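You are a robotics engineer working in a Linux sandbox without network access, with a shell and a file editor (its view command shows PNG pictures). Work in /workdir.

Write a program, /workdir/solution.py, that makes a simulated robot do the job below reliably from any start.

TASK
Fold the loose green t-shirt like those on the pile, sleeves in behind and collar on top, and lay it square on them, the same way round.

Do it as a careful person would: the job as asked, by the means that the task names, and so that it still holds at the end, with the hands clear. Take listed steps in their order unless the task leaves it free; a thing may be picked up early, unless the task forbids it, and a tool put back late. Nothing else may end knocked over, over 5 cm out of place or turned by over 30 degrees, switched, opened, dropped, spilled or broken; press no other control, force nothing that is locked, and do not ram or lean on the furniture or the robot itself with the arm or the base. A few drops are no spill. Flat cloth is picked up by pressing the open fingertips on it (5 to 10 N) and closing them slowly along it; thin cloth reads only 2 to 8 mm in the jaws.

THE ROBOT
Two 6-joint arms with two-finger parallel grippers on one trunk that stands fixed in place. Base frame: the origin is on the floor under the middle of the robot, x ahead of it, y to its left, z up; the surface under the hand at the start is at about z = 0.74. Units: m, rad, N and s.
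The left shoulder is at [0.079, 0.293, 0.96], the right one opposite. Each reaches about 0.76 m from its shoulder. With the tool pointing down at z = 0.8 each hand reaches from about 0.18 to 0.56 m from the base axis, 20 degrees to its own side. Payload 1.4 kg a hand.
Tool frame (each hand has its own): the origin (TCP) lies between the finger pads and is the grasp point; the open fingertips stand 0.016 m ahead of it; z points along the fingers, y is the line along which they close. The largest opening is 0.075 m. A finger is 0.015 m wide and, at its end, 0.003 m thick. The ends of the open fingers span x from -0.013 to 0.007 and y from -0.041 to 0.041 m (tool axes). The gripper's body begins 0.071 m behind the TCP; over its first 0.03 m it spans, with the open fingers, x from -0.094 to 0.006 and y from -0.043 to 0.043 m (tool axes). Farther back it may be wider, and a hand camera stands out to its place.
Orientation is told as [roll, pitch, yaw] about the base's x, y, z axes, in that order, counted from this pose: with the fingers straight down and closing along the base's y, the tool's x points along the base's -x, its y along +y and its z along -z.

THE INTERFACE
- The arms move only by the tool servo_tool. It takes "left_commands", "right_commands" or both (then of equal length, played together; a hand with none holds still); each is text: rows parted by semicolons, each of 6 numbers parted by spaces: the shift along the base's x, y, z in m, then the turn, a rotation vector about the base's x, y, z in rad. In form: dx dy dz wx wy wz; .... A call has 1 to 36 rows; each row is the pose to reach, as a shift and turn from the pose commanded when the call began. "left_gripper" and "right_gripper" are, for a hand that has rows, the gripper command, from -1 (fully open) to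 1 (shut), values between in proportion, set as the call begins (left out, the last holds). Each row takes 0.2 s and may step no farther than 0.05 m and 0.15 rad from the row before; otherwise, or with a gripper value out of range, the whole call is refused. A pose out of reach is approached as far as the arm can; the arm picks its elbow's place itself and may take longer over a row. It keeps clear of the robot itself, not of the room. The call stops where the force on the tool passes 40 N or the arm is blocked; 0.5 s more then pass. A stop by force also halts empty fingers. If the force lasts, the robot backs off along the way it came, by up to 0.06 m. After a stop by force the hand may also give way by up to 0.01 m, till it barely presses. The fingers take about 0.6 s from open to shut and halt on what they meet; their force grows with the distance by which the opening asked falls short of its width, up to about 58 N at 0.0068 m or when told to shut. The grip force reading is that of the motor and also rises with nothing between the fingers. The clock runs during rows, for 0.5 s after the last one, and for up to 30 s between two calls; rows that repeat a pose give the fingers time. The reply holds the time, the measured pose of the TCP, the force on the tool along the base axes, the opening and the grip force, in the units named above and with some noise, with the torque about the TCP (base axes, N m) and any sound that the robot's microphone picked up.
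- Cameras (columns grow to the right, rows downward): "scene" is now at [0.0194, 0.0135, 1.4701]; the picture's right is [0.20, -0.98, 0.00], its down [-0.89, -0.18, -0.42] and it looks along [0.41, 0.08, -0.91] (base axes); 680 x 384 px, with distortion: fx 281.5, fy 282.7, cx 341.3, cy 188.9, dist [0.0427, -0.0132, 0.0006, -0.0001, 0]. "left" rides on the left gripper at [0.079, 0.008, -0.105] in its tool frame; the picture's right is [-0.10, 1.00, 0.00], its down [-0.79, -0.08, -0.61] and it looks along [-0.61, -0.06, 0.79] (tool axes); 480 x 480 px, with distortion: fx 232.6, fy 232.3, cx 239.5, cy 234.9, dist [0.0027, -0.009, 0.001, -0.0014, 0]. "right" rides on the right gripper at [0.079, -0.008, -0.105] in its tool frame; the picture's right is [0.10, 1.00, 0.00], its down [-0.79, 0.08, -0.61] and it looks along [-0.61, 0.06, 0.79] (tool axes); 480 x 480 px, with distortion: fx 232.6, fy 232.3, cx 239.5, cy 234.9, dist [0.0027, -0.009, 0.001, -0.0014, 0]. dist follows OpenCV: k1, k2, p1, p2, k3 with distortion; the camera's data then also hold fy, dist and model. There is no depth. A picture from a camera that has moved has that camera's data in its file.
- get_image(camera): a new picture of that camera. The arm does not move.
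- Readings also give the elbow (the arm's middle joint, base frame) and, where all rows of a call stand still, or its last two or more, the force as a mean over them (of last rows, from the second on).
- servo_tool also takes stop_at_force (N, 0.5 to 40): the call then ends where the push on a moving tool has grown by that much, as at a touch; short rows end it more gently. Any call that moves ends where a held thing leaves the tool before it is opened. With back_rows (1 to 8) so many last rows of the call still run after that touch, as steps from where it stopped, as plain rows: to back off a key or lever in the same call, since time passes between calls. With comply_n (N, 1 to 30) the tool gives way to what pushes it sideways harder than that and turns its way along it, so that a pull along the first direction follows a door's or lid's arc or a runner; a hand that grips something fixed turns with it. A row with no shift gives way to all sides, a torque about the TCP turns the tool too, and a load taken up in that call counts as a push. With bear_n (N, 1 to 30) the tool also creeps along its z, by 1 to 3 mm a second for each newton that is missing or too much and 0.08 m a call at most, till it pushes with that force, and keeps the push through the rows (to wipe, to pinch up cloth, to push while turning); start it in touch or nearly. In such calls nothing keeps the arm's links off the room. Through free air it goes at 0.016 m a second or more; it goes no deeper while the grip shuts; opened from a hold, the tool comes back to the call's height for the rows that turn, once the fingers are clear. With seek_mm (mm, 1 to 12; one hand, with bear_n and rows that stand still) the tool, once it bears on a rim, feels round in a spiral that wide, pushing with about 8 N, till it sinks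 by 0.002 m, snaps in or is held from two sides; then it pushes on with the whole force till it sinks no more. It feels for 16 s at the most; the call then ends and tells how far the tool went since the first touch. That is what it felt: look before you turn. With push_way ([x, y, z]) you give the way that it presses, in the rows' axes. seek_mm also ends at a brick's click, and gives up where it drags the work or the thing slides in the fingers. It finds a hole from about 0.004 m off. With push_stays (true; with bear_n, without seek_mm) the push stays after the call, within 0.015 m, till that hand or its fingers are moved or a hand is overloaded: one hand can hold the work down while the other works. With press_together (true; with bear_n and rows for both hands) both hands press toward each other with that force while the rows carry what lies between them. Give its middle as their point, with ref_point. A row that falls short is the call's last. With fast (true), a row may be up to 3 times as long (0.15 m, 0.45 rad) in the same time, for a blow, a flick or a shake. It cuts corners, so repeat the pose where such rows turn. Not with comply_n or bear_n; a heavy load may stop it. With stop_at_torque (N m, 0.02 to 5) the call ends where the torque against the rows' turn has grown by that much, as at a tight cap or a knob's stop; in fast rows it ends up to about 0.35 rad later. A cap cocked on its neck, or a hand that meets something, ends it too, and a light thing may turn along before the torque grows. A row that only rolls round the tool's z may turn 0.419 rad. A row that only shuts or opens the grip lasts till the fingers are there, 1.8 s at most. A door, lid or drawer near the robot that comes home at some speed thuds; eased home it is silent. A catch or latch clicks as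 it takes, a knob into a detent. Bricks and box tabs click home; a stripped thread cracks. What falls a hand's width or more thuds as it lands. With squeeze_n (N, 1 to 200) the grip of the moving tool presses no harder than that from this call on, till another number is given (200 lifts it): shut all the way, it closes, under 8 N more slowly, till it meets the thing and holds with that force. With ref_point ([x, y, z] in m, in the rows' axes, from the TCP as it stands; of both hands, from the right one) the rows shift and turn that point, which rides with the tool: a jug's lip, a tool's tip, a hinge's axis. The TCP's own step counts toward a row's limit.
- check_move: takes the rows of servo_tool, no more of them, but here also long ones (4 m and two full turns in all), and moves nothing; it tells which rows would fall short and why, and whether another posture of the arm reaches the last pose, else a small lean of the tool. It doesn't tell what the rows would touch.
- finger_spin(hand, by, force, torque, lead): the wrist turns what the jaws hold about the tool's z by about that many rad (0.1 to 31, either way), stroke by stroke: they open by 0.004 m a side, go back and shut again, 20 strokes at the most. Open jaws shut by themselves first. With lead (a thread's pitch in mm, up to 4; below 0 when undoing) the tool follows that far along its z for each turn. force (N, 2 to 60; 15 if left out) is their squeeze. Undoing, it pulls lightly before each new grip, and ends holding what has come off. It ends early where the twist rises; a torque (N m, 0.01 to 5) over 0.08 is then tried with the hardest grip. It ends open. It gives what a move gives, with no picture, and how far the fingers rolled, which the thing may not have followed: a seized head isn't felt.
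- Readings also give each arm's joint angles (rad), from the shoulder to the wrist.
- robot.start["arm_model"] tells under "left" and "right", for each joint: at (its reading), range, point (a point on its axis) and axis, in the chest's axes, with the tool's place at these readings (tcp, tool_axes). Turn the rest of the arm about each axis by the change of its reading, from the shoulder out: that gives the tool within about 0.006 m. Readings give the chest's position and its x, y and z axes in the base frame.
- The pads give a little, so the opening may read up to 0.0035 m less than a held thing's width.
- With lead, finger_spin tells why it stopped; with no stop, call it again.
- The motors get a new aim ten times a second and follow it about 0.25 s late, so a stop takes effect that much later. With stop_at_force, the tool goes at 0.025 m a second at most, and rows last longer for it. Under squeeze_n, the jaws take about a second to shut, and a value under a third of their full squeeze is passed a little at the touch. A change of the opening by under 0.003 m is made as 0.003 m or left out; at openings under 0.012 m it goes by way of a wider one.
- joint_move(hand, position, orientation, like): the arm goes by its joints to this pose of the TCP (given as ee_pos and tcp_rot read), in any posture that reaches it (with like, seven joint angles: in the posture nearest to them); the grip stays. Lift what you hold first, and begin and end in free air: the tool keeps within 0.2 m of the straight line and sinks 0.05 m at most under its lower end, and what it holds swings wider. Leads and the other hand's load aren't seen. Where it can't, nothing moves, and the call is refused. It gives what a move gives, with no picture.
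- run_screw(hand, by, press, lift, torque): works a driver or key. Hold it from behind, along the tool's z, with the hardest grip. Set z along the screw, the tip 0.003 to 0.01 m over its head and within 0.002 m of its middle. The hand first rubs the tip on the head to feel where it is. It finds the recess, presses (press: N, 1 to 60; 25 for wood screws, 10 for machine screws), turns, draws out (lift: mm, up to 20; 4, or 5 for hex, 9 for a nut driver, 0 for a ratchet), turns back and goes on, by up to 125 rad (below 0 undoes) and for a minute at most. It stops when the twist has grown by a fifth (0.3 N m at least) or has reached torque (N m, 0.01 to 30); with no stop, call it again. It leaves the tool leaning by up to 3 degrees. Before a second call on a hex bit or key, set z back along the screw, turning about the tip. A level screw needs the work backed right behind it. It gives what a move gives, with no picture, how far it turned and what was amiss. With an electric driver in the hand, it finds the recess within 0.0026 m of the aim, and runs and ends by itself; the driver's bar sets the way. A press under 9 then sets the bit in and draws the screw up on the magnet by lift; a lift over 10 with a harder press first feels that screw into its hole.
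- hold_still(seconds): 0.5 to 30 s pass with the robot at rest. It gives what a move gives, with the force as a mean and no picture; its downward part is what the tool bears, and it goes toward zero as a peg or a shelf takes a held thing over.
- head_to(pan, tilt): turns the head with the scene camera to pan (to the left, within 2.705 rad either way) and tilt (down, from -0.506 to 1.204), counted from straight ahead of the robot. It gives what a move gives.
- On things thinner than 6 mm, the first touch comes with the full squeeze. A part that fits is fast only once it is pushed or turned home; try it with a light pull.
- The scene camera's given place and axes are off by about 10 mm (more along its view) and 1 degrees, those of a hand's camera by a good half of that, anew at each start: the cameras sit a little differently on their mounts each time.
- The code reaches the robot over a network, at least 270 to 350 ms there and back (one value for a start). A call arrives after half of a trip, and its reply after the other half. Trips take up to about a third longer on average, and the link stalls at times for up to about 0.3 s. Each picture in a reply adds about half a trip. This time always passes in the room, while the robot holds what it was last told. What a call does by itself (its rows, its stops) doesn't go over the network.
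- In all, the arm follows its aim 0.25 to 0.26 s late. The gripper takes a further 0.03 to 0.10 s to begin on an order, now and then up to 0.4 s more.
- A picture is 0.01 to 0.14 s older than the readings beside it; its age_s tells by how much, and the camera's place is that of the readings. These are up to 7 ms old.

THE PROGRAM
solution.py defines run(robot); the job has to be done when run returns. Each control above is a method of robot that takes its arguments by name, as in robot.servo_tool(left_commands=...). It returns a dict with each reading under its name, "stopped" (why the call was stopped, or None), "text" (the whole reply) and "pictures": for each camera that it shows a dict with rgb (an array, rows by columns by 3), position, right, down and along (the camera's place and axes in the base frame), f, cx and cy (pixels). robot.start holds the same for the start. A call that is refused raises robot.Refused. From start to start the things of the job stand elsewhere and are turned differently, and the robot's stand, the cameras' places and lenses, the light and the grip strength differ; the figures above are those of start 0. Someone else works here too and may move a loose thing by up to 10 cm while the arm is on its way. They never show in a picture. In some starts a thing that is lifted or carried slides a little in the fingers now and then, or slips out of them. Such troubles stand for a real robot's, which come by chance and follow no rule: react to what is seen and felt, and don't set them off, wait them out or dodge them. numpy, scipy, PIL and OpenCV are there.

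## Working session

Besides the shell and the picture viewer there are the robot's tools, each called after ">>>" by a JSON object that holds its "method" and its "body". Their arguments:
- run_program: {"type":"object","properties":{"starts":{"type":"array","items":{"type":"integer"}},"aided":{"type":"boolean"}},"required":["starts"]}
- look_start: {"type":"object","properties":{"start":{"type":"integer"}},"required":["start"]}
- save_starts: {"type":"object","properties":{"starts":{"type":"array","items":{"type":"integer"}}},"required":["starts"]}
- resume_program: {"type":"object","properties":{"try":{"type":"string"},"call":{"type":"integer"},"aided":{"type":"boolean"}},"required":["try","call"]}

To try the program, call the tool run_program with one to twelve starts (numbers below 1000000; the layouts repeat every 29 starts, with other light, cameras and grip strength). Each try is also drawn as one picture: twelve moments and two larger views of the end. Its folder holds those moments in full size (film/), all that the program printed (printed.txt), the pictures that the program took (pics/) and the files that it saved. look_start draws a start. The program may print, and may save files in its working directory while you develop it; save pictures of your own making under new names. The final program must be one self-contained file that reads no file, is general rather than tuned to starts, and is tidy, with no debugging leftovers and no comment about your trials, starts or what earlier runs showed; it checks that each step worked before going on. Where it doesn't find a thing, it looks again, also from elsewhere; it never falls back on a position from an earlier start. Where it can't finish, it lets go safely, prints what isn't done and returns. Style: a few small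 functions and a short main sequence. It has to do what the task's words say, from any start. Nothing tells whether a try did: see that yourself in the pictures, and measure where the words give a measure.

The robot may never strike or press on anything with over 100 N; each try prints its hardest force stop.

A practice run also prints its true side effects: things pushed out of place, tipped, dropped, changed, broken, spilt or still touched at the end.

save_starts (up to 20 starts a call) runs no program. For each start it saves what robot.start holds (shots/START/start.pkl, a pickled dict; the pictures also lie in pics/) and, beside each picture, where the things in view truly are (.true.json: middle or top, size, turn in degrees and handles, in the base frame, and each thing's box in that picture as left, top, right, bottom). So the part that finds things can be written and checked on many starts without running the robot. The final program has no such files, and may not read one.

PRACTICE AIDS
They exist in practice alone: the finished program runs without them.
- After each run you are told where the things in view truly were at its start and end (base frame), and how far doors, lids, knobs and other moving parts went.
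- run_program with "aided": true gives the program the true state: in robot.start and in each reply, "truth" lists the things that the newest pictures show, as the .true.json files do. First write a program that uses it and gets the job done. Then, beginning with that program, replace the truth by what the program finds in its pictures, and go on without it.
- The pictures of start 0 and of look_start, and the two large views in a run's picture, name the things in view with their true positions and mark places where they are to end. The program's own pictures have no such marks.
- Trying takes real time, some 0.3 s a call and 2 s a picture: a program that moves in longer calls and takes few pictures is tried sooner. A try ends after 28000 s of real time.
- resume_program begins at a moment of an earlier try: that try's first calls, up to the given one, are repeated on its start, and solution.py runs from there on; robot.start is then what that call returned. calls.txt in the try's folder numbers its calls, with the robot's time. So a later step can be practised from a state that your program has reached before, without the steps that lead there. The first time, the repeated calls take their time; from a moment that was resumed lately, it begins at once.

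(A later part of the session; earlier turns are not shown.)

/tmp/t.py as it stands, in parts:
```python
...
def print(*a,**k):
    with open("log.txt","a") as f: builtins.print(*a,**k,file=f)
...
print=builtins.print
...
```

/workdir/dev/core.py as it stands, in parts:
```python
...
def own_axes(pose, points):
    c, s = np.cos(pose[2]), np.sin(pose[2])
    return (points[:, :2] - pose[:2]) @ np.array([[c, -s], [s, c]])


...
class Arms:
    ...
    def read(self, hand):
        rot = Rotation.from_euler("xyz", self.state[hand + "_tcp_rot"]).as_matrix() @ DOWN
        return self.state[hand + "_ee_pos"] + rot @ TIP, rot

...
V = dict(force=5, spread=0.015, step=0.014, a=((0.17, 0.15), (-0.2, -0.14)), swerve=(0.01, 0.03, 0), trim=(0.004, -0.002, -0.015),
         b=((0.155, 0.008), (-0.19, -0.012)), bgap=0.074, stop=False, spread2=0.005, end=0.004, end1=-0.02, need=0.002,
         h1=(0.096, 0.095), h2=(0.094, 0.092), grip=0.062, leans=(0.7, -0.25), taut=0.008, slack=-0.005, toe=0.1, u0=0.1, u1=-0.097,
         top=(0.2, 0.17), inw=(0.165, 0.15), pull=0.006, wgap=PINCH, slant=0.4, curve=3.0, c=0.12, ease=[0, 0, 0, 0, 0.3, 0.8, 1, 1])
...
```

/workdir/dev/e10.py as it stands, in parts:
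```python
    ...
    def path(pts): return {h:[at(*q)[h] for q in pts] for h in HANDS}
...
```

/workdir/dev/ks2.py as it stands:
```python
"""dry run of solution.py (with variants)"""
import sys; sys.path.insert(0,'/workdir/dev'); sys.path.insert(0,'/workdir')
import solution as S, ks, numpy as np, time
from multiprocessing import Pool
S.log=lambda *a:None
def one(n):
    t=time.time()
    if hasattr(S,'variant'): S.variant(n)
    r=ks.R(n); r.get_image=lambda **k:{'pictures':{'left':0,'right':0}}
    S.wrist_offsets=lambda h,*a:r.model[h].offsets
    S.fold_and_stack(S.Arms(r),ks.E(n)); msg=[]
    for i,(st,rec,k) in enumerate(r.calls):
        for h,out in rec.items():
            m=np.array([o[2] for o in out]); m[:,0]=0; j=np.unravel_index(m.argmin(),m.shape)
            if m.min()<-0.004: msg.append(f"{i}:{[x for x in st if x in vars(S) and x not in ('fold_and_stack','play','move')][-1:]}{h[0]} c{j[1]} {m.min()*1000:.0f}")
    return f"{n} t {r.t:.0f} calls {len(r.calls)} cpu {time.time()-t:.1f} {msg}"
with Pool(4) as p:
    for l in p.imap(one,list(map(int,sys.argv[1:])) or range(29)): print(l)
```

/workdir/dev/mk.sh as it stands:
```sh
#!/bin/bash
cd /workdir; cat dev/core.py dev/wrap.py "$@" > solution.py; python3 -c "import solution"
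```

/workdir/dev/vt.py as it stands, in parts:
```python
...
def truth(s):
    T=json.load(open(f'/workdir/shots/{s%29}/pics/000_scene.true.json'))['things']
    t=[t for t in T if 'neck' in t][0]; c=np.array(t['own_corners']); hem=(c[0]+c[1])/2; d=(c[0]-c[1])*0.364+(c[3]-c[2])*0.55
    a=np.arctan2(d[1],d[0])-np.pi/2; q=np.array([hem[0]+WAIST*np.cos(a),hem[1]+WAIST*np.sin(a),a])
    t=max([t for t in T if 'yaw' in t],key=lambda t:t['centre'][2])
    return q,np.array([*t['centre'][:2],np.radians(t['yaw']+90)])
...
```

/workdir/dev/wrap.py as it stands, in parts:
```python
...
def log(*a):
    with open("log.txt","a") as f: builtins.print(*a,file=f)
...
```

```bash
cd /workdir; sed -n 1,40p dev/vt.py; python3 - <<'E'
import sys; sys.path.insert(0,'/workdir/dev'); import vt,numpy as np
L=[]
for k in range(29):
    s,p=vt.truth(k)[:2]; L.append([round(float(x),3) for x in (*s[:2],*p[:2])]); print(k,s.round(3),p.round(3))
open('dev/wrap.py','a').write(f'''
LAYOUTS=np.array({L})
def choose(shirt,pile):
    k=int(np.argmin(np.linalg.norm(LAYOUTS-np.r_[shirt[:2],pile[:2]],axis=1)))
    for starts,v in globals().get("VARS",[]):
        if k in [s%29 for s in starts]: V.update(v); log("VAR",k,v); globals().get("changed",lambda:0)()
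''')
E
```

```text
import sys,glob,json,time; sys.path.insert(0,'/workdir/dev')
from core import *
from rect import loadpic
def truth(s):
    T=json.load(open(f'/workdir/shots/{s%29}/pics/000_scene.true.json'))['things']
    t=[t for t in T if 'neck' in t][0]; c=np.array(t['own_corners']); hem=(c[0]+c[1])/2; d=(c[0]-c[1])*0.364+(c[3]-c[2])*0.55
    a=np.arctan2(d[1],d[0])-np.pi/2; q=np.array([hem[0]+WAIST*np.cos(a),hem[1]+WAIST*np.sin(a),a])
    t=max([t for t in T if 'yaw' in t],key=lambda t:t['centre'][2])
    return q,np.array([*t['centre'][:2],np.radians(t['yaw']+90)])
class Fake:
    def __init__(s,fs): s.fs=list(fs)
    def head_to(s,**k): pass
    def get_image(s,camera):
        if s.fs: s.p=loadpic(s.fs.pop(0))
        return {"pictures":{"scene":s.p}}
if __name__=='__main__':
  for s in (0,4,6,9,11,12,13,14,18,19,21,26):
    e=Eye(Fake([f'/workdir/runs/015_start{s}/pics/00{k}_scene.png' for k in (9,7,3,5)])); t=time.time()
    sh,pl=e.survey(); t=time.time()-t; q,qp=truth(s); f=lambda d:(d*[1000,1000,57.3]).round(1)
    t1=time.time(); r=PILE.fit(e.edges(PILE.z),pl); r2=FLAT.fit(e.edges(FLAT.z),sh)
    print(s,f(sh-q),f(pl-qp),round(r[1],2),round(r2[1],2),round(t,2),round(time.time()-t1,2))
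0 [0.439 0.039 0.049] [ 0.274 -0.411  0.07 ]
1 [0.54  0.141 0.075] [ 0.444 -0.317 -0.07 ]
2 [0.466 0.174 0.176] [ 0.428 -0.303  0.227]
3 [0.436 0.156 0.044] [ 0.418 -0.345  0.017]
4 [ 0.5   -0.018  0.031] [ 0.427 -0.472  0.367]
5 [ 0.543  0.174 -0.168] [ 0.416 -0.337  0.227]
6 [0.474 0.034 0.219] [ 0.365 -0.396  0.524]
7 [0.542 0.085 0.064] [ 0.423 -0.335  0.227]
8 [ 0.456  0.054 -0.03 ] [ 0.398 -0.412  0.524]
9 [0.453 0.066 0.11 ] [ 0.316 -0.299 -0.087]
10 [0.48  0.092 0.176] [ 0.402 -0.302  0.105]
11 [0.475 0.066 0.09 ] [ 0.328 -0.374  0.593]
12 [0.506 0.157 0.144] [ 0.464 -0.288 -0.297]
13 [ 0.462 -0.05   0.215] [ 0.288 -0.448  0.   ]
14 [ 0.457 -0.071  0.05 ] [ 0.36  -0.545 -0.192]
15 [0.489 0.073 0.092] [ 0.395 -0.311 -0.297]
16 [0.492 0.098 0.137] [ 0.424 -0.391 -0.157]
17 [0.538 0.08  0.128] [ 0.4   -0.306 -0.122]
18 [0.444 0.045 0.025] [ 0.295 -0.428  0.384]
19 [0.443 0.066 0.042] [ 0.378 -0.414 -0.367]
20 [0.459 0.136 0.157] [ 0.472 -0.345 -0.07 ]
21 [0.458 0.127 0.193] [ 0.309 -0.29   0.157]
22 [ 0.433  0.083 -0.097] [ 0.355 -0.37   0.175]
23 [0.503 0.066 0.128] [ 0.46  -0.434  0.175]
24 [0.482 0.099 0.122] [ 0.411 -0.358 -0.017]
25 [0.435 0.076 0.071] [ 0.317 -0.401 -0.087]
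26 [0.448 0.1   0.218] [ 0.311 -0.365  0.332]
27 [0.451 0.09  0.109] [ 0.358 -0.348 -0.209]
28 [0.442 0.061 0.071] [ 0.405 -0.43   0.367]
```

```bash
cd /workdir; cat > dev/var.py <<'E'
VARS=[((42,37,41,93),dict(toe=0.3,taut=0.002,ease=[0,0,0,0,0,0,0.5,1])),
      ((49,40,29,55),dict(toe=0.2,taut=-0.002)),
      ((43,47,50,54),dict(h1=(0.090,0.095),h2=(0.088,0.092),top=(0.203,0.17),inw=(0.168,0.15)))]
def inspect(*a): pass
E
dev/mk.sh dev/var.py; python3 dev/ks2.py 13 20 14 2>&1 | tail -8
```

```text
13 t 154 calls 47 cpu 4.1 []
20 t 153 calls 47 cpu 3.6 []
14 t 160 calls 47 cpu 4.3 []
```

>>> {"method": "run_program", "body": {"starts": [42,37,41,93,49,40,29,55,43,47,50,54], "aided": true}}

```text
start 42: the program ran to its end; ended at 199 s after 78 calls; force stops 0; side effects: none; picture: runs/037_start42/film.png
truly, at the start (base frame, m): green t-shirt middle [0.475, -0.047, 0.742], its own corners (two of the hem, then the upper outer ends) [[0.182, 0.076, 0.742], [0.26, -0.281, 0.743], [0.657, -0.288, 0.743], [0.54, 0.248, 0.743]], the middle of its top edge [0.694, 0.0, 0.742], 100% lying open; folded green t-shirt middle [0.288, -0.448, 0.771], turned -90.0 degrees; folded green t-shirt middle [0.282, -0.443, 0.75], turned -93.0 degrees
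truly, at the end (base frame, m): green t-shirt middle [0.298, -0.462, 0.799], its own corners (two of the hem, then the upper outer ends) [[0.4, -0.42, 0.786], [0.395, -0.513, 0.786], [0.359, -0.436, 0.804], [0.346, -0.483, 0.786]], the middle of its top edge [0.421, -0.469, 0.781], 27% lying open; folded green t-shirt middle [0.301, -0.456, 0.771], turned -93.0 degrees; folded green t-shirt middle [0.294, -0.452, 0.75], turned -95.0 degrees

start 37: the program ran to its end; ended at 189 s after 77 calls; force stops 0; side effects: none; picture: runs/037_start37/film.png
truly, at the start (base frame, m): green t-shirt middle [0.469, 0.054, 0.742], its own corners (two of the hem, then the upper outer ends) [[0.215, 0.243, 0.742], [0.204, -0.121, 0.743], [0.588, -0.224, 0.743], [0.604, 0.324, 0.743]], the middle of its top edge [0.693, 0.047, 0.742], 100% lying open; folded green t-shirt middle [0.398, -0.412, 0.771], turned -60.0 degrees; folded green t-shirt middle [0.39, -0.41, 0.75], turned -63.0 degrees
truly, at the end (base frame, m): green t-shirt middle [0.412, -0.418, 0.797], its own corners (two of the hem, then the upper outer ends) [[0.48, -0.353, 0.801], [0.507, -0.401, 0.796], [0.454, -0.387, 0.792], [0.448, -0.412, 0.788]], the middle of its top edge [0.521, -0.365, 0.78], 28% lying open; folded green t-shirt middle [0.41, -0.413, 0.771], turned -63.0 degrees; folded green t-shirt middle [0.402, -0.414, 0.75], turned -64.0 degrees

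start 41: the program ran to its end; ended at 166 s after 67 calls; force stops 0; side effects: none; picture: runs/037_start41/film.png
truly, at the start (base frame, m): green t-shirt middle [0.519, 0.158, 0.742], its own corners (two of the hem, then the upper outer ends) [[0.236, 0.302, 0.742], [0.288, -0.059, 0.743], [0.684, -0.096, 0.743], [0.605, 0.448, 0.743]], the middle of its top edge [0.741, 0.19, 0.742], 100% lying open; folded green t-shirt middle [0.464, -0.288, 0.771], turned -107.0 degrees; folded green t-shirt middle [0.46, -0.281, 0.75], turned -109.0 degrees
truly, at the end (base frame, m): green t-shirt middle [0.458, -0.29, 0.795], its own corners (two of the hem, then the upper outer ends) [[0.591, -0.277, 0.785], [0.548, -0.384, 0.788], [0.514, -0.273, 0.793], [0.489, -0.323, 0.788]], the middle of its top edge [0.567, -0.328, 0.786], 28% lying open; folded green t-shirt middle [0.464, -0.288, 0.771], turned -107.0 degrees

start 93: the program ran to its end; ended at 195 s after 77 calls; force stops 0; side effects: none; picture: runs/037_start93/film.png
truly, at the start (base frame, m): green t-shirt middle [0.486, 0.037, 0.742], its own corners (two of the hem, then the upper outer ends) [[0.193, 0.158, 0.742], [0.272, -0.198, 0.743], [0.669, -0.203, 0.743], [0.55, 0.332, 0.743]], the middle of its top edge [0.704, 0.086, 0.742], 100% lying open; folded green t-shirt middle [0.365, -0.396, 0.771], turned -60.0 degrees; folded green t-shirt middle [0.357, -0.394, 0.75], turned -63.0 degrees
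truly, at the end (base frame, m): green t-shirt middle [0.367, -0.404, 0.798], its own corners (two of the hem, then the upper outer ends) [[0.45, -0.296, 0.786], [0.452, -0.394, 0.79], [0.405, -0.351, 0.805], [0.409, -0.41, 0.801]], the middle of its top edge [0.459, -0.322, 0.789], 27% lying open; folded green t-shirt middle [0.378, -0.401, 0.771], turned -62.0 degrees; folded green t-shirt middle [0.369, -0.403, 0.75], turned -64.0 degrees

start 49: the program ran to its end; ended at 194 s after 77 calls; force stops 0; side effects: none; picture: runs/037_start49/film.png
truly, at the start (base frame, m): green t-shirt middle [0.472, 0.137, 0.742], its own corners (two of the hem, then the upper outer ends) [[0.187, 0.277, 0.742], [0.244, -0.083, 0.743], [0.64, -0.114, 0.743], [0.554, 0.428, 0.743]], the middle of its top edge [0.693, 0.172, 0.742], 100% lying open; folded green t-shirt middle [0.472, -0.346, 0.771], turned -94.0 degrees; folded green t-shirt middle [0.467, -0.339, 0.75], turned -97.0 degrees
truly, at the end (base frame, m): green t-shirt middle [0.454, -0.348, 0.795], its own corners (two of the hem, then the upper outer ends) [[0.578, -0.287, 0.785], [0.544, -0.384, 0.797], [0.513, -0.374, 0.803], [0.503, -0.355, 0.792]], the middle of its top edge [0.574, -0.361, 0.783], 29% lying open; folded green t-shirt middle [0.461, -0.347, 0.771], turned -95.0 degrees; folded green t-shirt middle [0.456, -0.344, 0.75], turned -97.0 degrees

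start 40: the program ran to its end; ended at 189 s after 77 calls; force stops 0; side effects: none; picture: runs/037_start40/film.png
truly, at the start (base frame, m): green t-shirt middle [0.487, 0.067, 0.742], its own corners (two of the hem, then the upper outer ends) [[0.212, 0.225, 0.742], [0.245, -0.138, 0.743], [0.638, -0.195, 0.742], [0.589, 0.351, 0.743]], the middle of its top edge [0.71, 0.087, 0.742], 100% lying open; folded green t-shirt middle [0.328, -0.374, 0.771], turned -56.0 degrees; folded green t-shirt middle [0.32, -0.373, 0.75], turned -58.0 degrees
truly, at the end (base frame, m): green t-shirt middle [0.332, -0.4, 0.797], its own corners (two of the hem, then the upper outer ends) [[0.363, -0.283, 0.792], [0.418, -0.397, 0.799], [0.369, -0.339, 0.811], [0.375, -0.394, 0.793]], the middle of its top edge [0.435, -0.333, 0.783], 28% lying open; folded green t-shirt middle [0.336, -0.397, 0.771], turned -60.0 degrees; folded green t-shirt middle [0.328, -0.397, 0.75], turned -62.0 degrees

start 29: the program ran to its end; ended at 190 s after 78 calls; force stops 0; side effects: none; picture: runs/037_start29/film.png
truly, at the start (base frame, m): green t-shirt middle [0.451, 0.04, 0.742], its own corners (two of the hem, then the upper outer ends) [[0.183, 0.209, 0.742], [0.201, -0.155, 0.743], [0.591, -0.227, 0.743], [0.564, 0.321, 0.743]], the middle of its top edge [0.675, 0.052, 0.742], 100% lying open; folded green t-shirt middle [0.274, -0.411, 0.771], turned -86.0 degrees; folded green t-shirt middle [0.268, -0.406, 0.75], turned -88.0 degrees
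truly, at the end (base frame, m): green t-shirt middle [0.302, -0.415, 0.798], its own corners (two of the hem, then the upper outer ends) [[0.403, -0.328, 0.782], [0.382, -0.437, 0.798], [0.363, -0.391, 0.805], [0.338, -0.439, 0.786]], the middle of its top edge [0.416, -0.387, 0.778], 25% lying open; folded green t-shirt middle [0.297, -0.416, 0.771], turned -83.0 degrees; folded green t-shirt middle [0.291, -0.416, 0.75], turned -86.0 degrees

start 55: the program ran to its end; ended at 184 s after 78 calls; force stops 0; side effects: none; picture: runs/037_start55/film.png
truly, at the start (base frame, m): green t-shirt middle [0.46, 0.102, 0.742], its own corners (two of the hem, then the upper outer ends) [[0.167, 0.224, 0.742], [0.246, -0.132, 0.743], [0.643, -0.139, 0.743], [0.524, 0.397, 0.743]], the middle of its top edge [0.679, 0.15, 0.742], 100% lying open; folded green t-shirt middle [0.311, -0.365, 0.771], turned -71.0 degrees; folded green t-shirt middle [0.304, -0.362, 0.75], turned -74.0 degrees
truly, at the end (base frame, m): green t-shirt middle [0.314, -0.38, 0.797], its own corners (two of the hem, then the upper outer ends) [[0.395, -0.299, 0.788], [0.414, -0.4, 0.786], [0.382, -0.36, 0.799], [0.376, -0.371, 0.795]], the middle of its top edge [0.432, -0.349, 0.783], 27% lying open; folded green t-shirt middle [0.315, -0.37, 0.771], turned -74.0 degrees; folded green t-shirt middle [0.307, -0.369, 0.75], turned -76.0 degrees

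start 43: the program ran to its end; ended at 201 s after 79 calls; force stops 0; side effects: none; picture: runs/037_start43/film.png
truly, at the start (base frame, m): green t-shirt middle [0.47, -0.07, 0.742], its own corners (two of the hem, then the upper outer ends) [[0.201, 0.099, 0.742], [0.22, -0.265, 0.743], [0.61, -0.337, 0.743], [0.583, 0.211, 0.743]], the middle of its top edge [0.694, -0.058, 0.742], 100% lying open; folded green t-shirt middle [0.36, -0.545, 0.771], turned -101.0 degrees; folded green t-shirt middle [0.355, -0.538, 0.75], turned -104.0 degrees
truly, at the end (base frame, m): green t-shirt middle [0.347, -0.565, 0.791], its own corners (two of the hem, then the upper outer ends) [[0.477, -0.502, 0.783], [0.441, -0.663, 0.776], [0.401, -0.558, 0.797], [0.408, -0.59, 0.788]], the middle of its top edge [0.461, -0.595, 0.783], 29% lying open; folded green t-shirt middle [0.361, -0.542, 0.771], turned -103.0 degrees; folded green t-shirt middle [0.351, -0.546, 0.75], turned -100.0 degrees

start 47: the program ran to its end; ended at 191 s after 77 calls; force stops 0; side effects: none; picture: runs/037_start47/film.png
truly, at the start (base frame, m): green t-shirt middle [0.457, 0.045, 0.742], its own corners (two of the hem, then the upper outer ends) [[0.193, 0.221, 0.742], [0.202, -0.144, 0.743], [0.591, -0.226, 0.743], [0.577, 0.323, 0.743]], the middle of its top edge [0.681, 0.051, 0.742], 100% lying open; folded green t-shirt middle [0.295, -0.428, 0.771], turned -68.0 degrees; folded green t-shirt middle [0.287, -0.425, 0.75], turned -71.0 degrees
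truly, at the end (base frame, m): green t-shirt middle [0.312, -0.446, 0.796], its own corners (two of the hem, then the upper outer ends) [[0.389, -0.355, 0.783], [0.395, -0.448, 0.796], [0.356, -0.398, 0.806], [0.366, -0.432, 0.801]], the middle of its top edge [0.427, -0.405, 0.782], 29% lying open; folded green t-shirt middle [0.317, -0.45, 0.771], turned -69.0 degrees; folded green t-shirt middle [0.309, -0.449, 0.75], turned -71.0 degrees

start 50: the program ran to its end; ended at 164 s after 67 calls; force stops 0; side effects: none; picture: runs/037_start50/film.png
truly, at the start (base frame, m): green t-shirt middle [0.471, 0.13, 0.742], its own corners (two of the hem, then the upper outer ends) [[0.181, 0.259, 0.742], [0.251, -0.099, 0.743], [0.648, -0.116, 0.743], [0.543, 0.423, 0.743]], the middle of its top edge [0.691, 0.172, 0.742], 100% lying open; folded green t-shirt middle [0.309, -0.29, 0.771], turned -81.0 degrees; folded green t-shirt middle [0.302, -0.285, 0.75], turned -83.0 degrees
truly, at the end (base frame, m): green t-shirt middle [0.306, -0.283, 0.796], its own corners (two of the hem, then the upper outer ends) [[0.393, -0.189, 0.787], [0.413, -0.321, 0.794], [0.369, -0.271, 0.795], [0.357, -0.268, 0.804]], the middle of its top edge [0.42, -0.254, 0.783], 28% lying open; folded green t-shirt middle [0.309, -0.29, 0.771], turned -81.0 degrees; folded green t-shirt middle [0.302, -0.285, 0.75], turned -83.0 degrees

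start 54: the program ran to its end; ended at 167 s after 67 calls; force stops 0; side effects: none; picture: runs/037_start54/film.png
truly, at the start (base frame, m): green t-shirt middle [0.448, 0.077, 0.742], its own corners (two of the hem, then the upper outer ends) [[0.176, 0.24, 0.742], [0.202, -0.124, 0.743], [0.594, -0.188, 0.743], [0.555, 0.359, 0.743]], the middle of its top edge [0.671, 0.093, 0.742], 100% lying open; folded green t-shirt middle [0.317, -0.401, 0.771], turned -95.0 degrees; folded green t-shirt middle [0.312, -0.395, 0.75], turned -98.0 degrees
truly, at the end (base frame, m): green t-shirt middle [0.318, -0.406, 0.796], its own corners (two of the hem, then the upper outer ends) [[0.433, -0.37, 0.786], [0.425, -0.459, 0.79], [0.373, -0.393, 0.794], [0.378, -0.415, 0.788]], the middle of its top edge [0.435, -0.428, 0.784], 28% lying open; folded green t-shirt middle [0.317, -0.401, 0.771], turned -95.0 degrees; folded green t-shirt middle [0.312, -0.395, 0.75], turned -98.0 degrees
```

```bash
cd /workdir; python3 dev/end.py 37 42 37 41 93 49 40 29 55 43 47 50 54; python3 dev/wid.py 37 43 47 50 54
```

```text
 42 c (  -3   -6  18) top 47 neck ( 121   -7   0) hem (  97   41   5) (  97  -52   5) slv -48 | v@-80  116/-105 @0  121/-106 @75  115/-124 far 116
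 37 c (  -0   -5  16) top 43 neck ( 121   -8  -1) hem (  90   22  20) (  92  -33  15) slv -20 | v@-80  124/-113 @0  129/-105 @75  133/-102 far 124
 41 c (  -5   -4  14) top 41 neck ( 110   -8   5) hem ( 118   48   4) ( 108  -67   7) slv -55 | v@-80  105/ -95 @0  111/-104 @75  113/-111 far 119
 93 c ( -11    3  17) top 43 neck ( 109   32   8) hem ( 113   59   5) (  69  -29   9) slv -54 | v@-80  122/-102 @0  125/-107 @75  131/-101 far 118
 49 c (  -7   -2  14) top 40 neck ( 114   -4   2) hem ( 111   70   4) (  86  -30  16) slv  18 | v@-80  111/-105 @0  114/-106 @75  119/-101 far 118
 40 c (  -5   -1  16) top 43 neck ( 118    6   2) hem (  80   85  11) (  71  -41  18) slv -51 | v@-80  122/ -98 @0  124/-106 @75  129/-110 far 121
 29 c (   5    0  17) top 46 neck ( 122   14  -3) hem ( 116   74   1) (  82  -31  17) slv -45 | v@-80  118/ -94 @0  119/-102 @75  121/-100 far 123
 55 c (  -4   -9  16) top 45 neck ( 118  -12   2) hem (  96   46   7) (  87  -56   5) slv  -9 | v@-80  119/-100 @0  123/-106 @75  125/-103 far 121
 43 c (  -8  -26  10) top 37 neck ( 109  -29   2) hem ( 104   65   2) ( 105 -100  -5) slv -30 | v@-80  109/-123 @0  119/-123 @75  111/-124 far 107
 47 c (  -3    6  15) top 38 neck ( 119    3   1) hem ( 101   63   2) (  74  -26  15) slv -35 | v@-80  125/ -93 @0  130/-104 @75  137/-114 far 121
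 50 c (  -2    7  15) top 42 neck ( 115   18   2) hem (  99   87   6) (  98  -47  13) slv   5 | v@-80  113/ -97 @0  116/-101 @75  128/-103 far 121
 54 c (   1   -5  15) top 41 neck ( 120  -17   3) hem ( 113   41   5) ( 113  -48   9) slv -21 | v@-80  116/-105 @0  119/-112 @75  118/-129 far 123
 43  84  1.0 |  99 -101 =200 |  97  -97 =194 |  97  -97 =194 |  97  -98 =195 | 100  -99 =199  neck    7 hem   32  -38 slv  -65   45 top 27
 43  29  1.0 |  98 -101 =199 |  96  -96 =192 |  96  -94 =190 |  96  -95 =191 |  97 -101 =198  neck    6 hem   33  -39 slv  -64   45 top 26
 47  82 0.97 |  93  -97 =190 |  97  -96 =193 |  95  -92 =188 |  93  -96 =189 |  97  -96 =193  neck    2 hem   40  -35 slv    5   49 top 25
 47  29  1.0 |  94  -98 =192 |  96  -95 =191 |  94  -88 =182 |  93  -94 =186 |  93 -100 =193  neck   -3 hem   43  -36 slv    5   45 top 22
 50  85 0.98 |  98  -99 =197 |  94  -94 =188 |  92  -92 =184 |  92  -92 =183 |  94  -89 =183  neck   12 hem   42  -33 slv   33   58 top 25
 50  29 0.99 |  97 -130 =227 |  93  -91 =184 |  91  -89 =180 |  90  -91 =181 |  90  -93 =183  neck    6 hem   41  -38 slv   30   55 top 24
 54  85  1.0 |  92  -98 =191 |  97  -92 =189 |  95  -97 =192 |  95  -96 =191 |  98  -97 =195  neck   -1 hem   30  -28 slv  -66   55 top 24
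 54  28  1.0 |  93  -97 =191 |  95  -92 =187 |  94  -94 =189 |  95  -95 =190 |  96  -98 =194  neck   -2 hem   32  -29 slv  -64   56 top 25
```

View /workdir/dev/m.png

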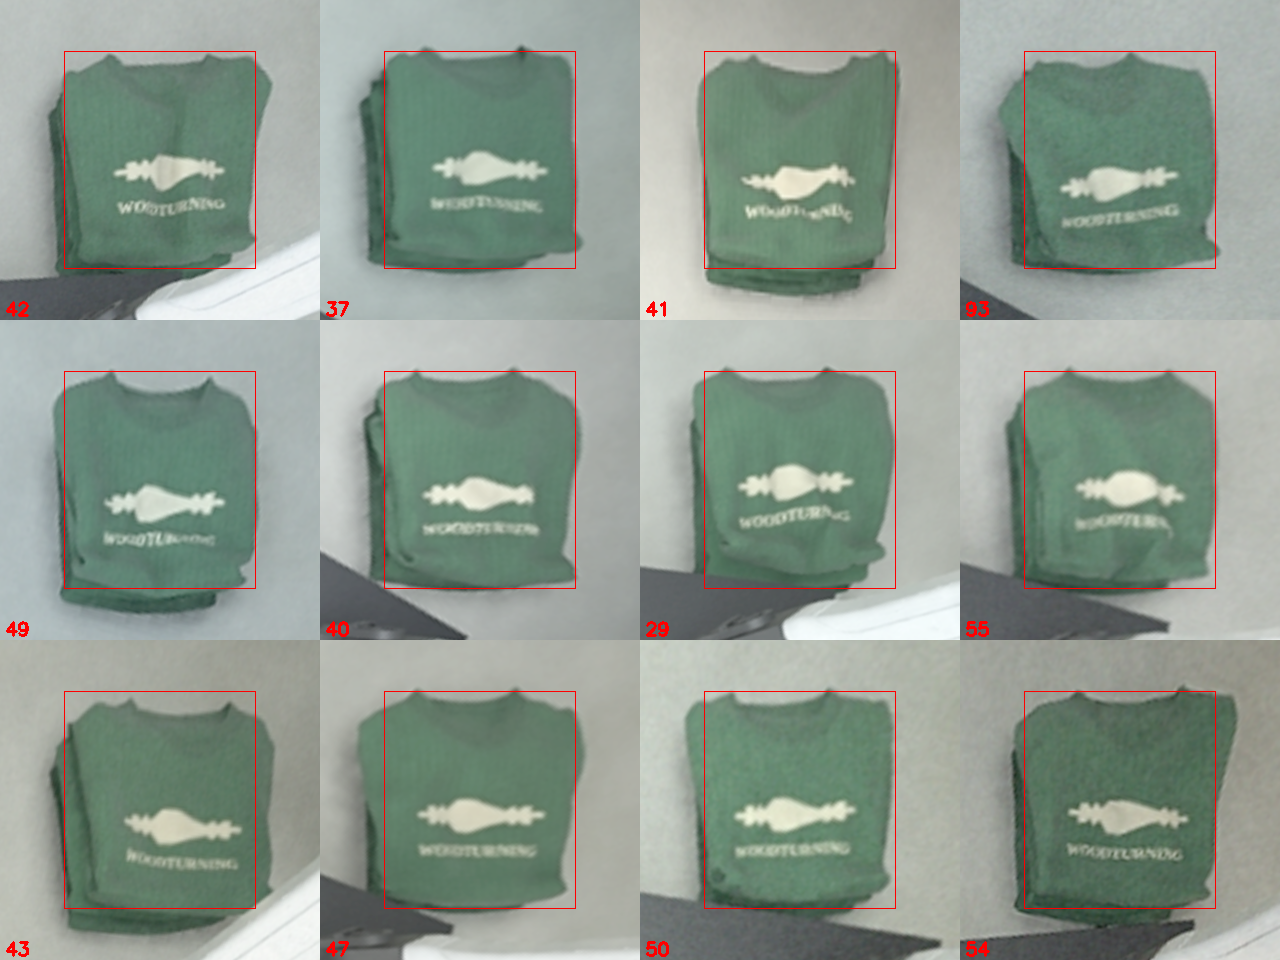

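```bash
cd /workdir; grep -n "push" runs/037_start43/log.txt | head -3 | cut -c1-200; sed -n '/fold_onto_pile\/hover/,$p' runs/037_start43/log.txt | cut -c1-250 | sed 's/.own_corners.*lies_open//'
```

```text
105:   note push [ 0.359 -0.545 -0.194] [-0.032  0.187  0.044] to [ 0.359 -0.355 -0.15 ] u 0.022 1.0
106:56 servo bring_in_reach/push_pile t=130.3  | r n21 [ 0.352 -0.699  0.782] e[2 1 1] w[0 0 0] F[0.4, -1.3, 0.9] gap 0.075
107:57 servo bring_in_reach/push_pile t=136.2  | r n25 [ 0.362 -0.486  0.75 ] e[ 0 -6 -2] w[-1  0  0] F[3.0, -1.7, 1.6] gap 0.075
63 servo fold_onto_pile/hover t=151.2  | l n20 [0.427 0.082 0.774] e[-1  2  1] w[0 0 1] F[-0.1, 0.1, 1.3] gap 0.0646 | r n20 [ 0.484 -0.029  0.776] e[-3  0  0] w[0 0 0] F[-1.6, -0.1, 1.7] gap 0.0649
64 get_i fold_onto_pile/hover/moved t=None 
   truth {'centre': [0.472, 0.032, 0.746], 'top_z': 0.766, ': 0.53, 'neck': [0.661, 0.143, 0.742]}
   pile [0.366, -0.35, -10.0]
65 servo fold_onto_pile/pinch/press t=153.5  | l n3 [0.428 0.08  0.754] e[0 0 0] w[0 0 0] F[0.0, -0.8, 1.8] gap 0.0646 | r n3 [ 0.488 -0.029  0.757] e[ 1  0 -1] w[0 0 0] F[-3.1, -0.8, 0.7] gap 0.0649
66 servo fold_onto_pile/pinch/press/stay t=155.5  | l n6 [0.433 0.074 0.745] e[ 5 -6 -9] w[-1 -1 -1] F[-2.8, 1.4, 8.0] gap 0.0646 | r n6 [ 0.487 -0.026  0.747] e[ -1   2 -10] w[1 1 0] F[-1.1, -0.9, 7.1] gap 0.0649
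67 servo fold_onto_pile/pinch/stay t=161.4  | l n1 [0.437 0.07  0.745] e[ 4 -4 -1] w[-1 -1  0] F[-2.6, 1.5, 9.2] gap 0.008 | r n1 [ 0.488 -0.021  0.747] e[2 4 0] w[2 0 0] F[2.3, -0.4, 9.7] gap 0.0069
68 servo fold_onto_pile t=162.8  | l n3 [0.425 0.079 0.766] e[ -8   8 -11] w[2 2 0] F[0.8, 0.8, -2.0] gap 0.0078 | r n3 [ 0.482 -0.024  0.768] e[  0  -5 -13] w[-2  0  1] F[-0.4, 0.0, -0.6] gap 0.0067
69 servo fold_onto_pile t=168.2  | l n22 [ 0.477 -0.317  1.035] e[-1  2 -1] w[0 1 1] F[-2.4, 5.4, -1.6] gap 0.0074 | r n22 [ 0.453 -0.437  1.042] e[ 0 -1 -2] w[ 0  1 -1] F[0.5, -0.4, 0.2] gap 0.0064
70 get_i fold_onto_pile t=None 
   truth {'centre': [0.48, -0.38, 0.943], 'top_z': 1.048, ': 0.11, 'neck': [0.509, -0.39, 0.836]}
   pile [0.366, -0.35, -10.0]
71 servo fold_onto_pile t=173.8  | l n21 [ 0.287 -0.276  0.808] e[ 3 -5  7] w[-1 -2  0] F[-0.1, -0.3, 1.9] gap 0.0071 | r n21 [ 0.261 -0.416  0.808] e[2 2 5] w[ 1 -1  0] F[-0.1, 0.9, 0.8] gap 0.0062
72 servo fold_onto_pile/stay t=175.0  | l n1 [ 0.285 -0.274  0.805] e[-2  2 -3] w[1 1 0] F[0.4, -1.2, 0.9] gap 0.0262 | r n1 [ 0.259 -0.416  0.808] e[-2  0 -1] w[0 0 0] F[0.0, 0.4, -0.5] gap 0.0262
73 servo withdraw t=180.9  | l n25 [0.272 0.548 0.919] e[-1  1 -2] w[-1  0  0] F[-1.1, -1.6, -1.0] gap 0.0262 | r n25 [ 0.249 -0.625  0.951] e[ 0 -1  1] w[ 0  0 -1] F[-0.8, 2.2, -0.4] gap 0.0262
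74 get_i  t=None 
   truth {'centre': [0.354, -0.358, 0.794], 'top_z': 0.818, ': 0.29, 'neck': [0.467, -0.382, 0.783]}
   pile [0.366, -0.35, -10.0]
   note push [ 0.363 -0.358 -0.148] [ 0.028 -0.185 -0.045] to [ 0.359 -0.545 -0.194] u -0.013 1.0
75 servo put_back/push_pile t=186.9  | r n23 [ 0.367 -0.225  0.779] e[-1 -1 -1] w[0 0 0] F[0.1, -0.5, 0.4] gap 0.0743
76 servo put_back/push_pile t=192.6  | r n24 [ 0.365 -0.442  0.751] e[ 0  2 -1] w[1 0 0] F[-0.2, 1.7, 1.5] gap 0.0743
77 servo put_back/push_pile t=194.8  | r n7 [ 0.371 -0.416  0.9  ] e[ 0 -1 -1] w[0 0 0] F[-0.8, 0.3, -0.9] gap 0.0743
78 servo put_back/push_pile/withdraw t=199.9  | l n21 [0.274 0.546 0.919] e[ 1 -1 -1] w[0 0 0] F[-2.0, -1.8, -0.4] gap 0.0262 | r n21 [ 0.248 -0.625  0.952] e[-1 -1  2] w[0 0 0] F[1.2, -0.7, 0.8] gap 0.0743
79 get_i put_back/push_pile/find t=None 
   truth {'centre': [0.347, -0.565, 0.791], 'top_z': 0.818, ': 0.29, 'neck': [0.461, -0.595, 0.783]}
   pile [0.361, -0.542, -13.0]
   fit ['PILE'] [ 0.3584 -0.556 ] -6.6 seen 0.69
```

View /workdir/runs/037_start43/film.png

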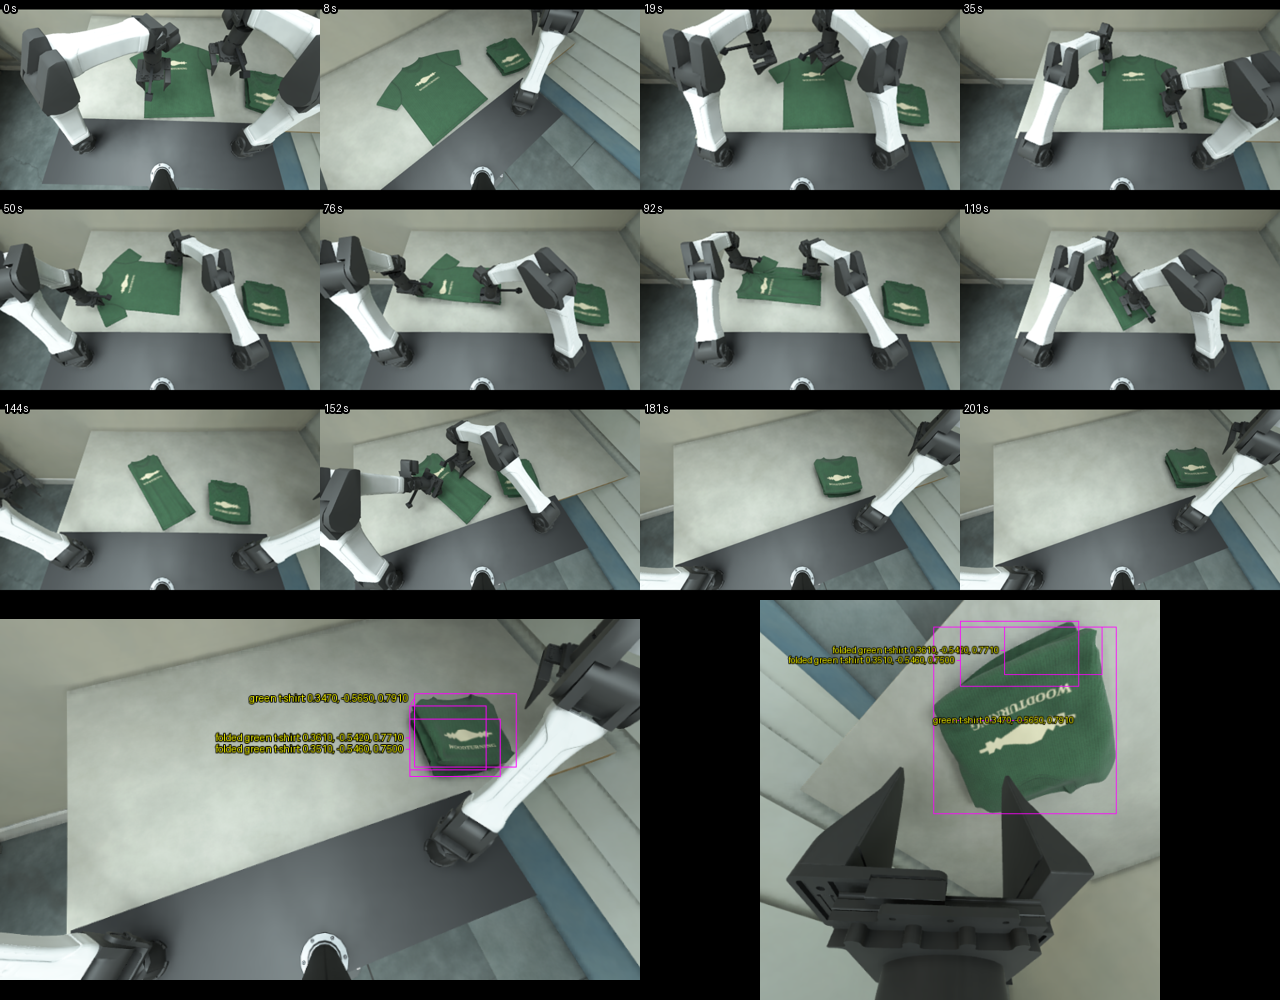

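```bash
cd /workdir; cat > dev/back.py <<'E'
import sys,ast,glob,numpy as np; sys.path.insert(0,'/workdir/dev'); import core
for d in sorted(sum([glob.glob(f'/workdir/runs/{int(r):03d}_*') for r in sys.argv[1:]],[])):
    L=open(d+'/log.txt').read().split('\n'); k=max([i for i,l in enumerate(L) if 'fold_onto_pile' in l] or [0]); out=[]
    if not any('put_back' in l for l in L): continue
    for i in range(k,len(L)-1):
        if L[i].startswith('   truth') and L[i+1].startswith('   pile'):
            t=ast.literal_eval(L[i][9:]); p=np.array(ast.literal_eval(L[i+1][8:]),float); p[2]=np.radians(p[2])
            o=lambda q:'(%4.0f %4.0f)'%tuple(core.own_axes(p,np.array([q]))[0]*1000)
            out.append('c'+o(t['centre'])+' n'+o(t['neck']))
    print(d[-12:],' -> '.join(out[:1]+out[-1:]),[l[l.index('] [')+2:l.index(' to')]+l[l.index(' u '):] for l in L[k:] if 'note push' in l])
E
python3 dev/back.py 33 37; sed -n '/note push/,/fold_onto/p' runs/037_start43/log.txt | head -14 | cut -c1-200;  sed -n '/note push/,/fold_onto/p' runs/033_start43/log.txt | head -14 | cut -c1-200; python3 -c "
import json,glob
for f in sorted(glob.glob('/workdir/runs/037_start43/pics/*'))[-12:]: print(f)"
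```

```text
/033_start29 c(   5    0) n( 119   21) -> c(   5    1) n( 119   20) ['[-0.006 -0.062 -0.015] u 0.014 1.0']
/033_start37 c(  -4  -10) n( 116  -16) -> c(  -4  -10) n( 116  -15) ['[-0.018 -0.058  0.175] u -0.009 1.0']
/033_start40 c(  -6   -9) n( 117   -1) -> c(  -6   -6) n( 115    8) ['[-0.028 -0.113  0.338] u -0.016 -1.0']
/033_start42 c(  -1   -8) n( 115    4) -> c(  -2   -9) n( 115    3) ['[-0.005 -0.067  0.023] u 0.004 1.0']
/033_start43 c(  -8   -2) n( 110    5) -> c(  -8   -2) n( 110    4) ['[ 0.03  -0.183 -0.083] u -0.011 1.0']
/033_start47 c(  -1   -5) n( 119   -1) -> c(  -1   -5) n( 119    0) ['[-0.009 -0.075  0.225] u -0.031 -1.0']
/033_start49 c(  -9  -10) n( 111  -10) -> c(  -9  -10) n( 110  -10) ['[ 0.013 -0.043 -0.004] u -0.031 1.0']
/033_start54 c(  -1   -8) n( 121  -17) -> c(  -1   -8) n( 122  -15) ['[-0.016 -0.047 -0.011] u 0.04 1.0']
/033_start55 c(  -8   -8) n( 102  -14) -> c(  -8  -12) n( 106  -18) ['[-0.01  -0.041  0.123] u -0.017 -1.0']
/033_start93 c(  -5   -2) n( 122   10) -> c(  -5   -3) n( 122   10) ['[-0.01  -0.039  0.117] u -0.016 1.0']
/037_start29 c(   5    1) n( 121   15) -> c(   5    0) n( 122   14) ['[-0.006 -0.063 -0.011] u 0.013 1.0']
/037_start37 c(  -0   -4) n( 120   -6) -> c(  -0   -5) n( 121   -8) ['[-0.01  -0.061  0.182] u -0.025 1.0']
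/037_start40 c(  -6   -1) n( 116    3) -> c(  -5   -1) n( 118    6) ['[-0.024 -0.092  0.276] u -0.014 -1.0']
/037_start42 c(  -3   -5) n( 120   -7) -> c(  -3   -6) n( 121   -7) ['[-0.005 -0.066  0.022] u 0.004 1.0']
/037_start43 c( -10  -10) n( 105  -14) -> c(  -8  -26) n( 109  -29) ['[ 0.028 -0.185 -0.045] u -0.013 1.0']
/037_start47 c(  -2    2) n( 120   -5) -> c(  -3    6) n( 119    3) ['[-0.012 -0.075  0.224] u -0.026 -1.0']
/037_start49 c(  -7   -2) n( 113   -3) -> c(  -7   -2) n( 114   -4) ['[ 0.012 -0.043 -0.009] u -0.029 1.0']
/037_start55 c(  -4   -3) n( 118   -9) -> c(  -4   -9) n( 118  -12) ['[-0.012 -0.041  0.122] u -0.012 -1.0']
/037_start93 c( -11    1) n( 109   30) -> c( -11    3) n( 109   32) ['[-0.011 -0.039  0.116] u -0.012 1.0']
   note push [ 0.359 -0.545 -0.194] [-0.032  0.187  0.044] to [ 0.359 -0.355 -0.15 ] u 0.022 1.0
56 servo bring_in_reach/push_pile t=130.3  | r n21 [ 0.352 -0.699  0.782] e[2 1 1] w[0 0 0] F[0.4, -1.3, 0.9] gap 0.075
57 servo bring_in_reach/push_pile t=136.2  | r n25 [ 0.362 -0.486  0.75 ] e[ 0 -6 -2] w[-1  0  0] F[3.0, -1.7, 1.6] gap 0.075
58 servo bring_in_reach/push_pile t=138.6  | r n7 [ 0.356 -0.506  0.899] e[-2  3 -2] w[1 0 0] F[-1.0, 1.4, 0.0] gap 0.075
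59 servo bring_in_reach/push_pile/withdraw t=143.5  | l n20 [0.273 0.546 0.919] e[ 0 -1 -1] w[0 0 0] F[-1.7, -2.6, -1.6] gap 0.0747 | r n20 [ 0.252 -0.623  0.953] e[3 1 3] w[-1  0  0] F[-1.5, 2.5, -0.
60 get_i bring_in_reach/push_pile/find t=None 
   truth {'centre': [0.472, 0.032, 0.746], 'top_z': 0.766, 'own_corners': [[0.231, -0.063, 0.742], [0.267, -0.125, 0.742], [0.573, 0.139, 0.745], [0.608, 0.034, 0.741]], 'lies_open': 0.53, 'neck': [0.
   pile [0.366, -0.35, -10.0]
   fit ['PILE'] [ 0.3628 -0.3579] -8.5 seen 1.0
61 head_ fold_onto_pile t=145.8 
   note push [ 0.363 -0.358 -0.148] [ 0.028 -0.185 -0.045] to [ 0.359 -0.545 -0.194] u -0.013 1.0
75 servo put_back/push_pile t=186.9  | r n23 [ 0.367 -0.225  0.779] e[-1 -1 -1] w[0 0 0] F[0.1, -0.5, 0.4] gap 0.0743
76 servo put_back/push_pile t=192.6  | r n24 [ 0.365 -0.442  0.751] e[ 0  2 -1] w[1 0 0] F[-0.2, 1.7, 1.5] gap 0.0743
77 servo put_back/push_pile t=194.8  | r n7 [ 0.371 -0.416  0.9  ] e[ 0 -1 -1] w[0 0 0] F[-0.8, 0.3, -0.9] gap 0.0743
   note push [ 0.359 -0.545 -0.194] [-0.033  0.187  0.044] to [ 0.359 -0.355 -0.15 ] u 0.022 -1.0
57 servo bring_in_reach/push_pile t=128.8  | r n14 [ 0.353 -0.695  0.779] e[ 1  0 -1] w[0 0 0] F[-3.3, 6.0, 0.0] gap 0.0747
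58 servo bring_in_reach/push_pile t=134.5  | r n24 [ 0.363 -0.476  0.75 ] e[-1 -2 -1] w[0 0 0] F[2.1, -2.4, -1.5] gap 0.0747
59 servo bring_in_reach/push_pile t=136.8  | r n7 [ 0.359 -0.503  0.899] e[ 0  1 -1] w[0 0 0] F[0.3, -0.4, -1.2] gap 0.0747
60 servo bring_in_reach/push_pile/withdraw t=139.9  | l n11 [0.273 0.547 0.92 ] e[0 0 0] w[0 0 0] F[1.1, 1.0, 1.3] gap 0.0747 | r n11 [ 0.251 -0.622  0.953] e[2 2 3] w[0 0 0] F[0.8, -2.1, 1.0] gap 0.0
61 get_i bring_in_reach/push_pile/find t=None 
   truth {'centre': [0.471, 0.034, 0.746], 'top_z': 0.763, 'own_corners': [[0.223, -0.057, 0.742], [0.266, -0.113, 0.741], [0.581, 0.132, 0.745], [0.595, 0.042, 0.741]], 'lies_open': 0.54, 'neck': [0.
   pile [0.358, -0.358, -7.0]
   fit ['PILE'] [ 0.3571 -0.3591] -6.4 seen 1.0
62 head_ fold_onto_pile t=142.1 
   note push [ 0.357 -0.359 -0.111] [ 0.03  -0.183 -0.083] to [ 0.359 -0.545 -0.194] u -0.011 1.0
76 servo put_back/push_pile t=188.0  | r n24 [ 0.358 -0.227  0.778] e[-1 -1 -1] w[0 0 0] F[-0.4, 0.1, 1.9] gap 0.0747
77 servo put_back/push_pile t=193.7  | r n24 [ 0.368 -0.441  0.752] e[2 3 0] w[0 0 0] F[-0.6, 0.8, 1.2] gap 0.0747
78 servo put_back/push_pile t=196.0  | r n7 [ 0.371 -0.416  0.899] e[-1 -1 -1] w[0 0 0] F[1.3, 0.1, -0.9] gap 0.0747
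/workdir/runs/037_start43/pics/074_scene.json
/workdir/runs/037_start43/pics/074_scene.png
/workdir/runs/037_start43/pics/076_scene.json
/workdir/runs/037_start43/pics/076_scene.png
/workdir/runs/037_start43/pics/078_scene.json
/workdir/runs/037_start43/pics/078_scene.png
/workdir/runs/037_start43/pics/085_scene.json
/workdir/runs/037_start43/pics/085_scene.png
/workdir/runs/037_start43/pics/090_scene.json
/workdir/runs/037_start43/pics/090_scene.png
/workdir/runs/037_start43/pics/096_scene.json
/workdir/runs/037_start43/pics/096_scene.png
```

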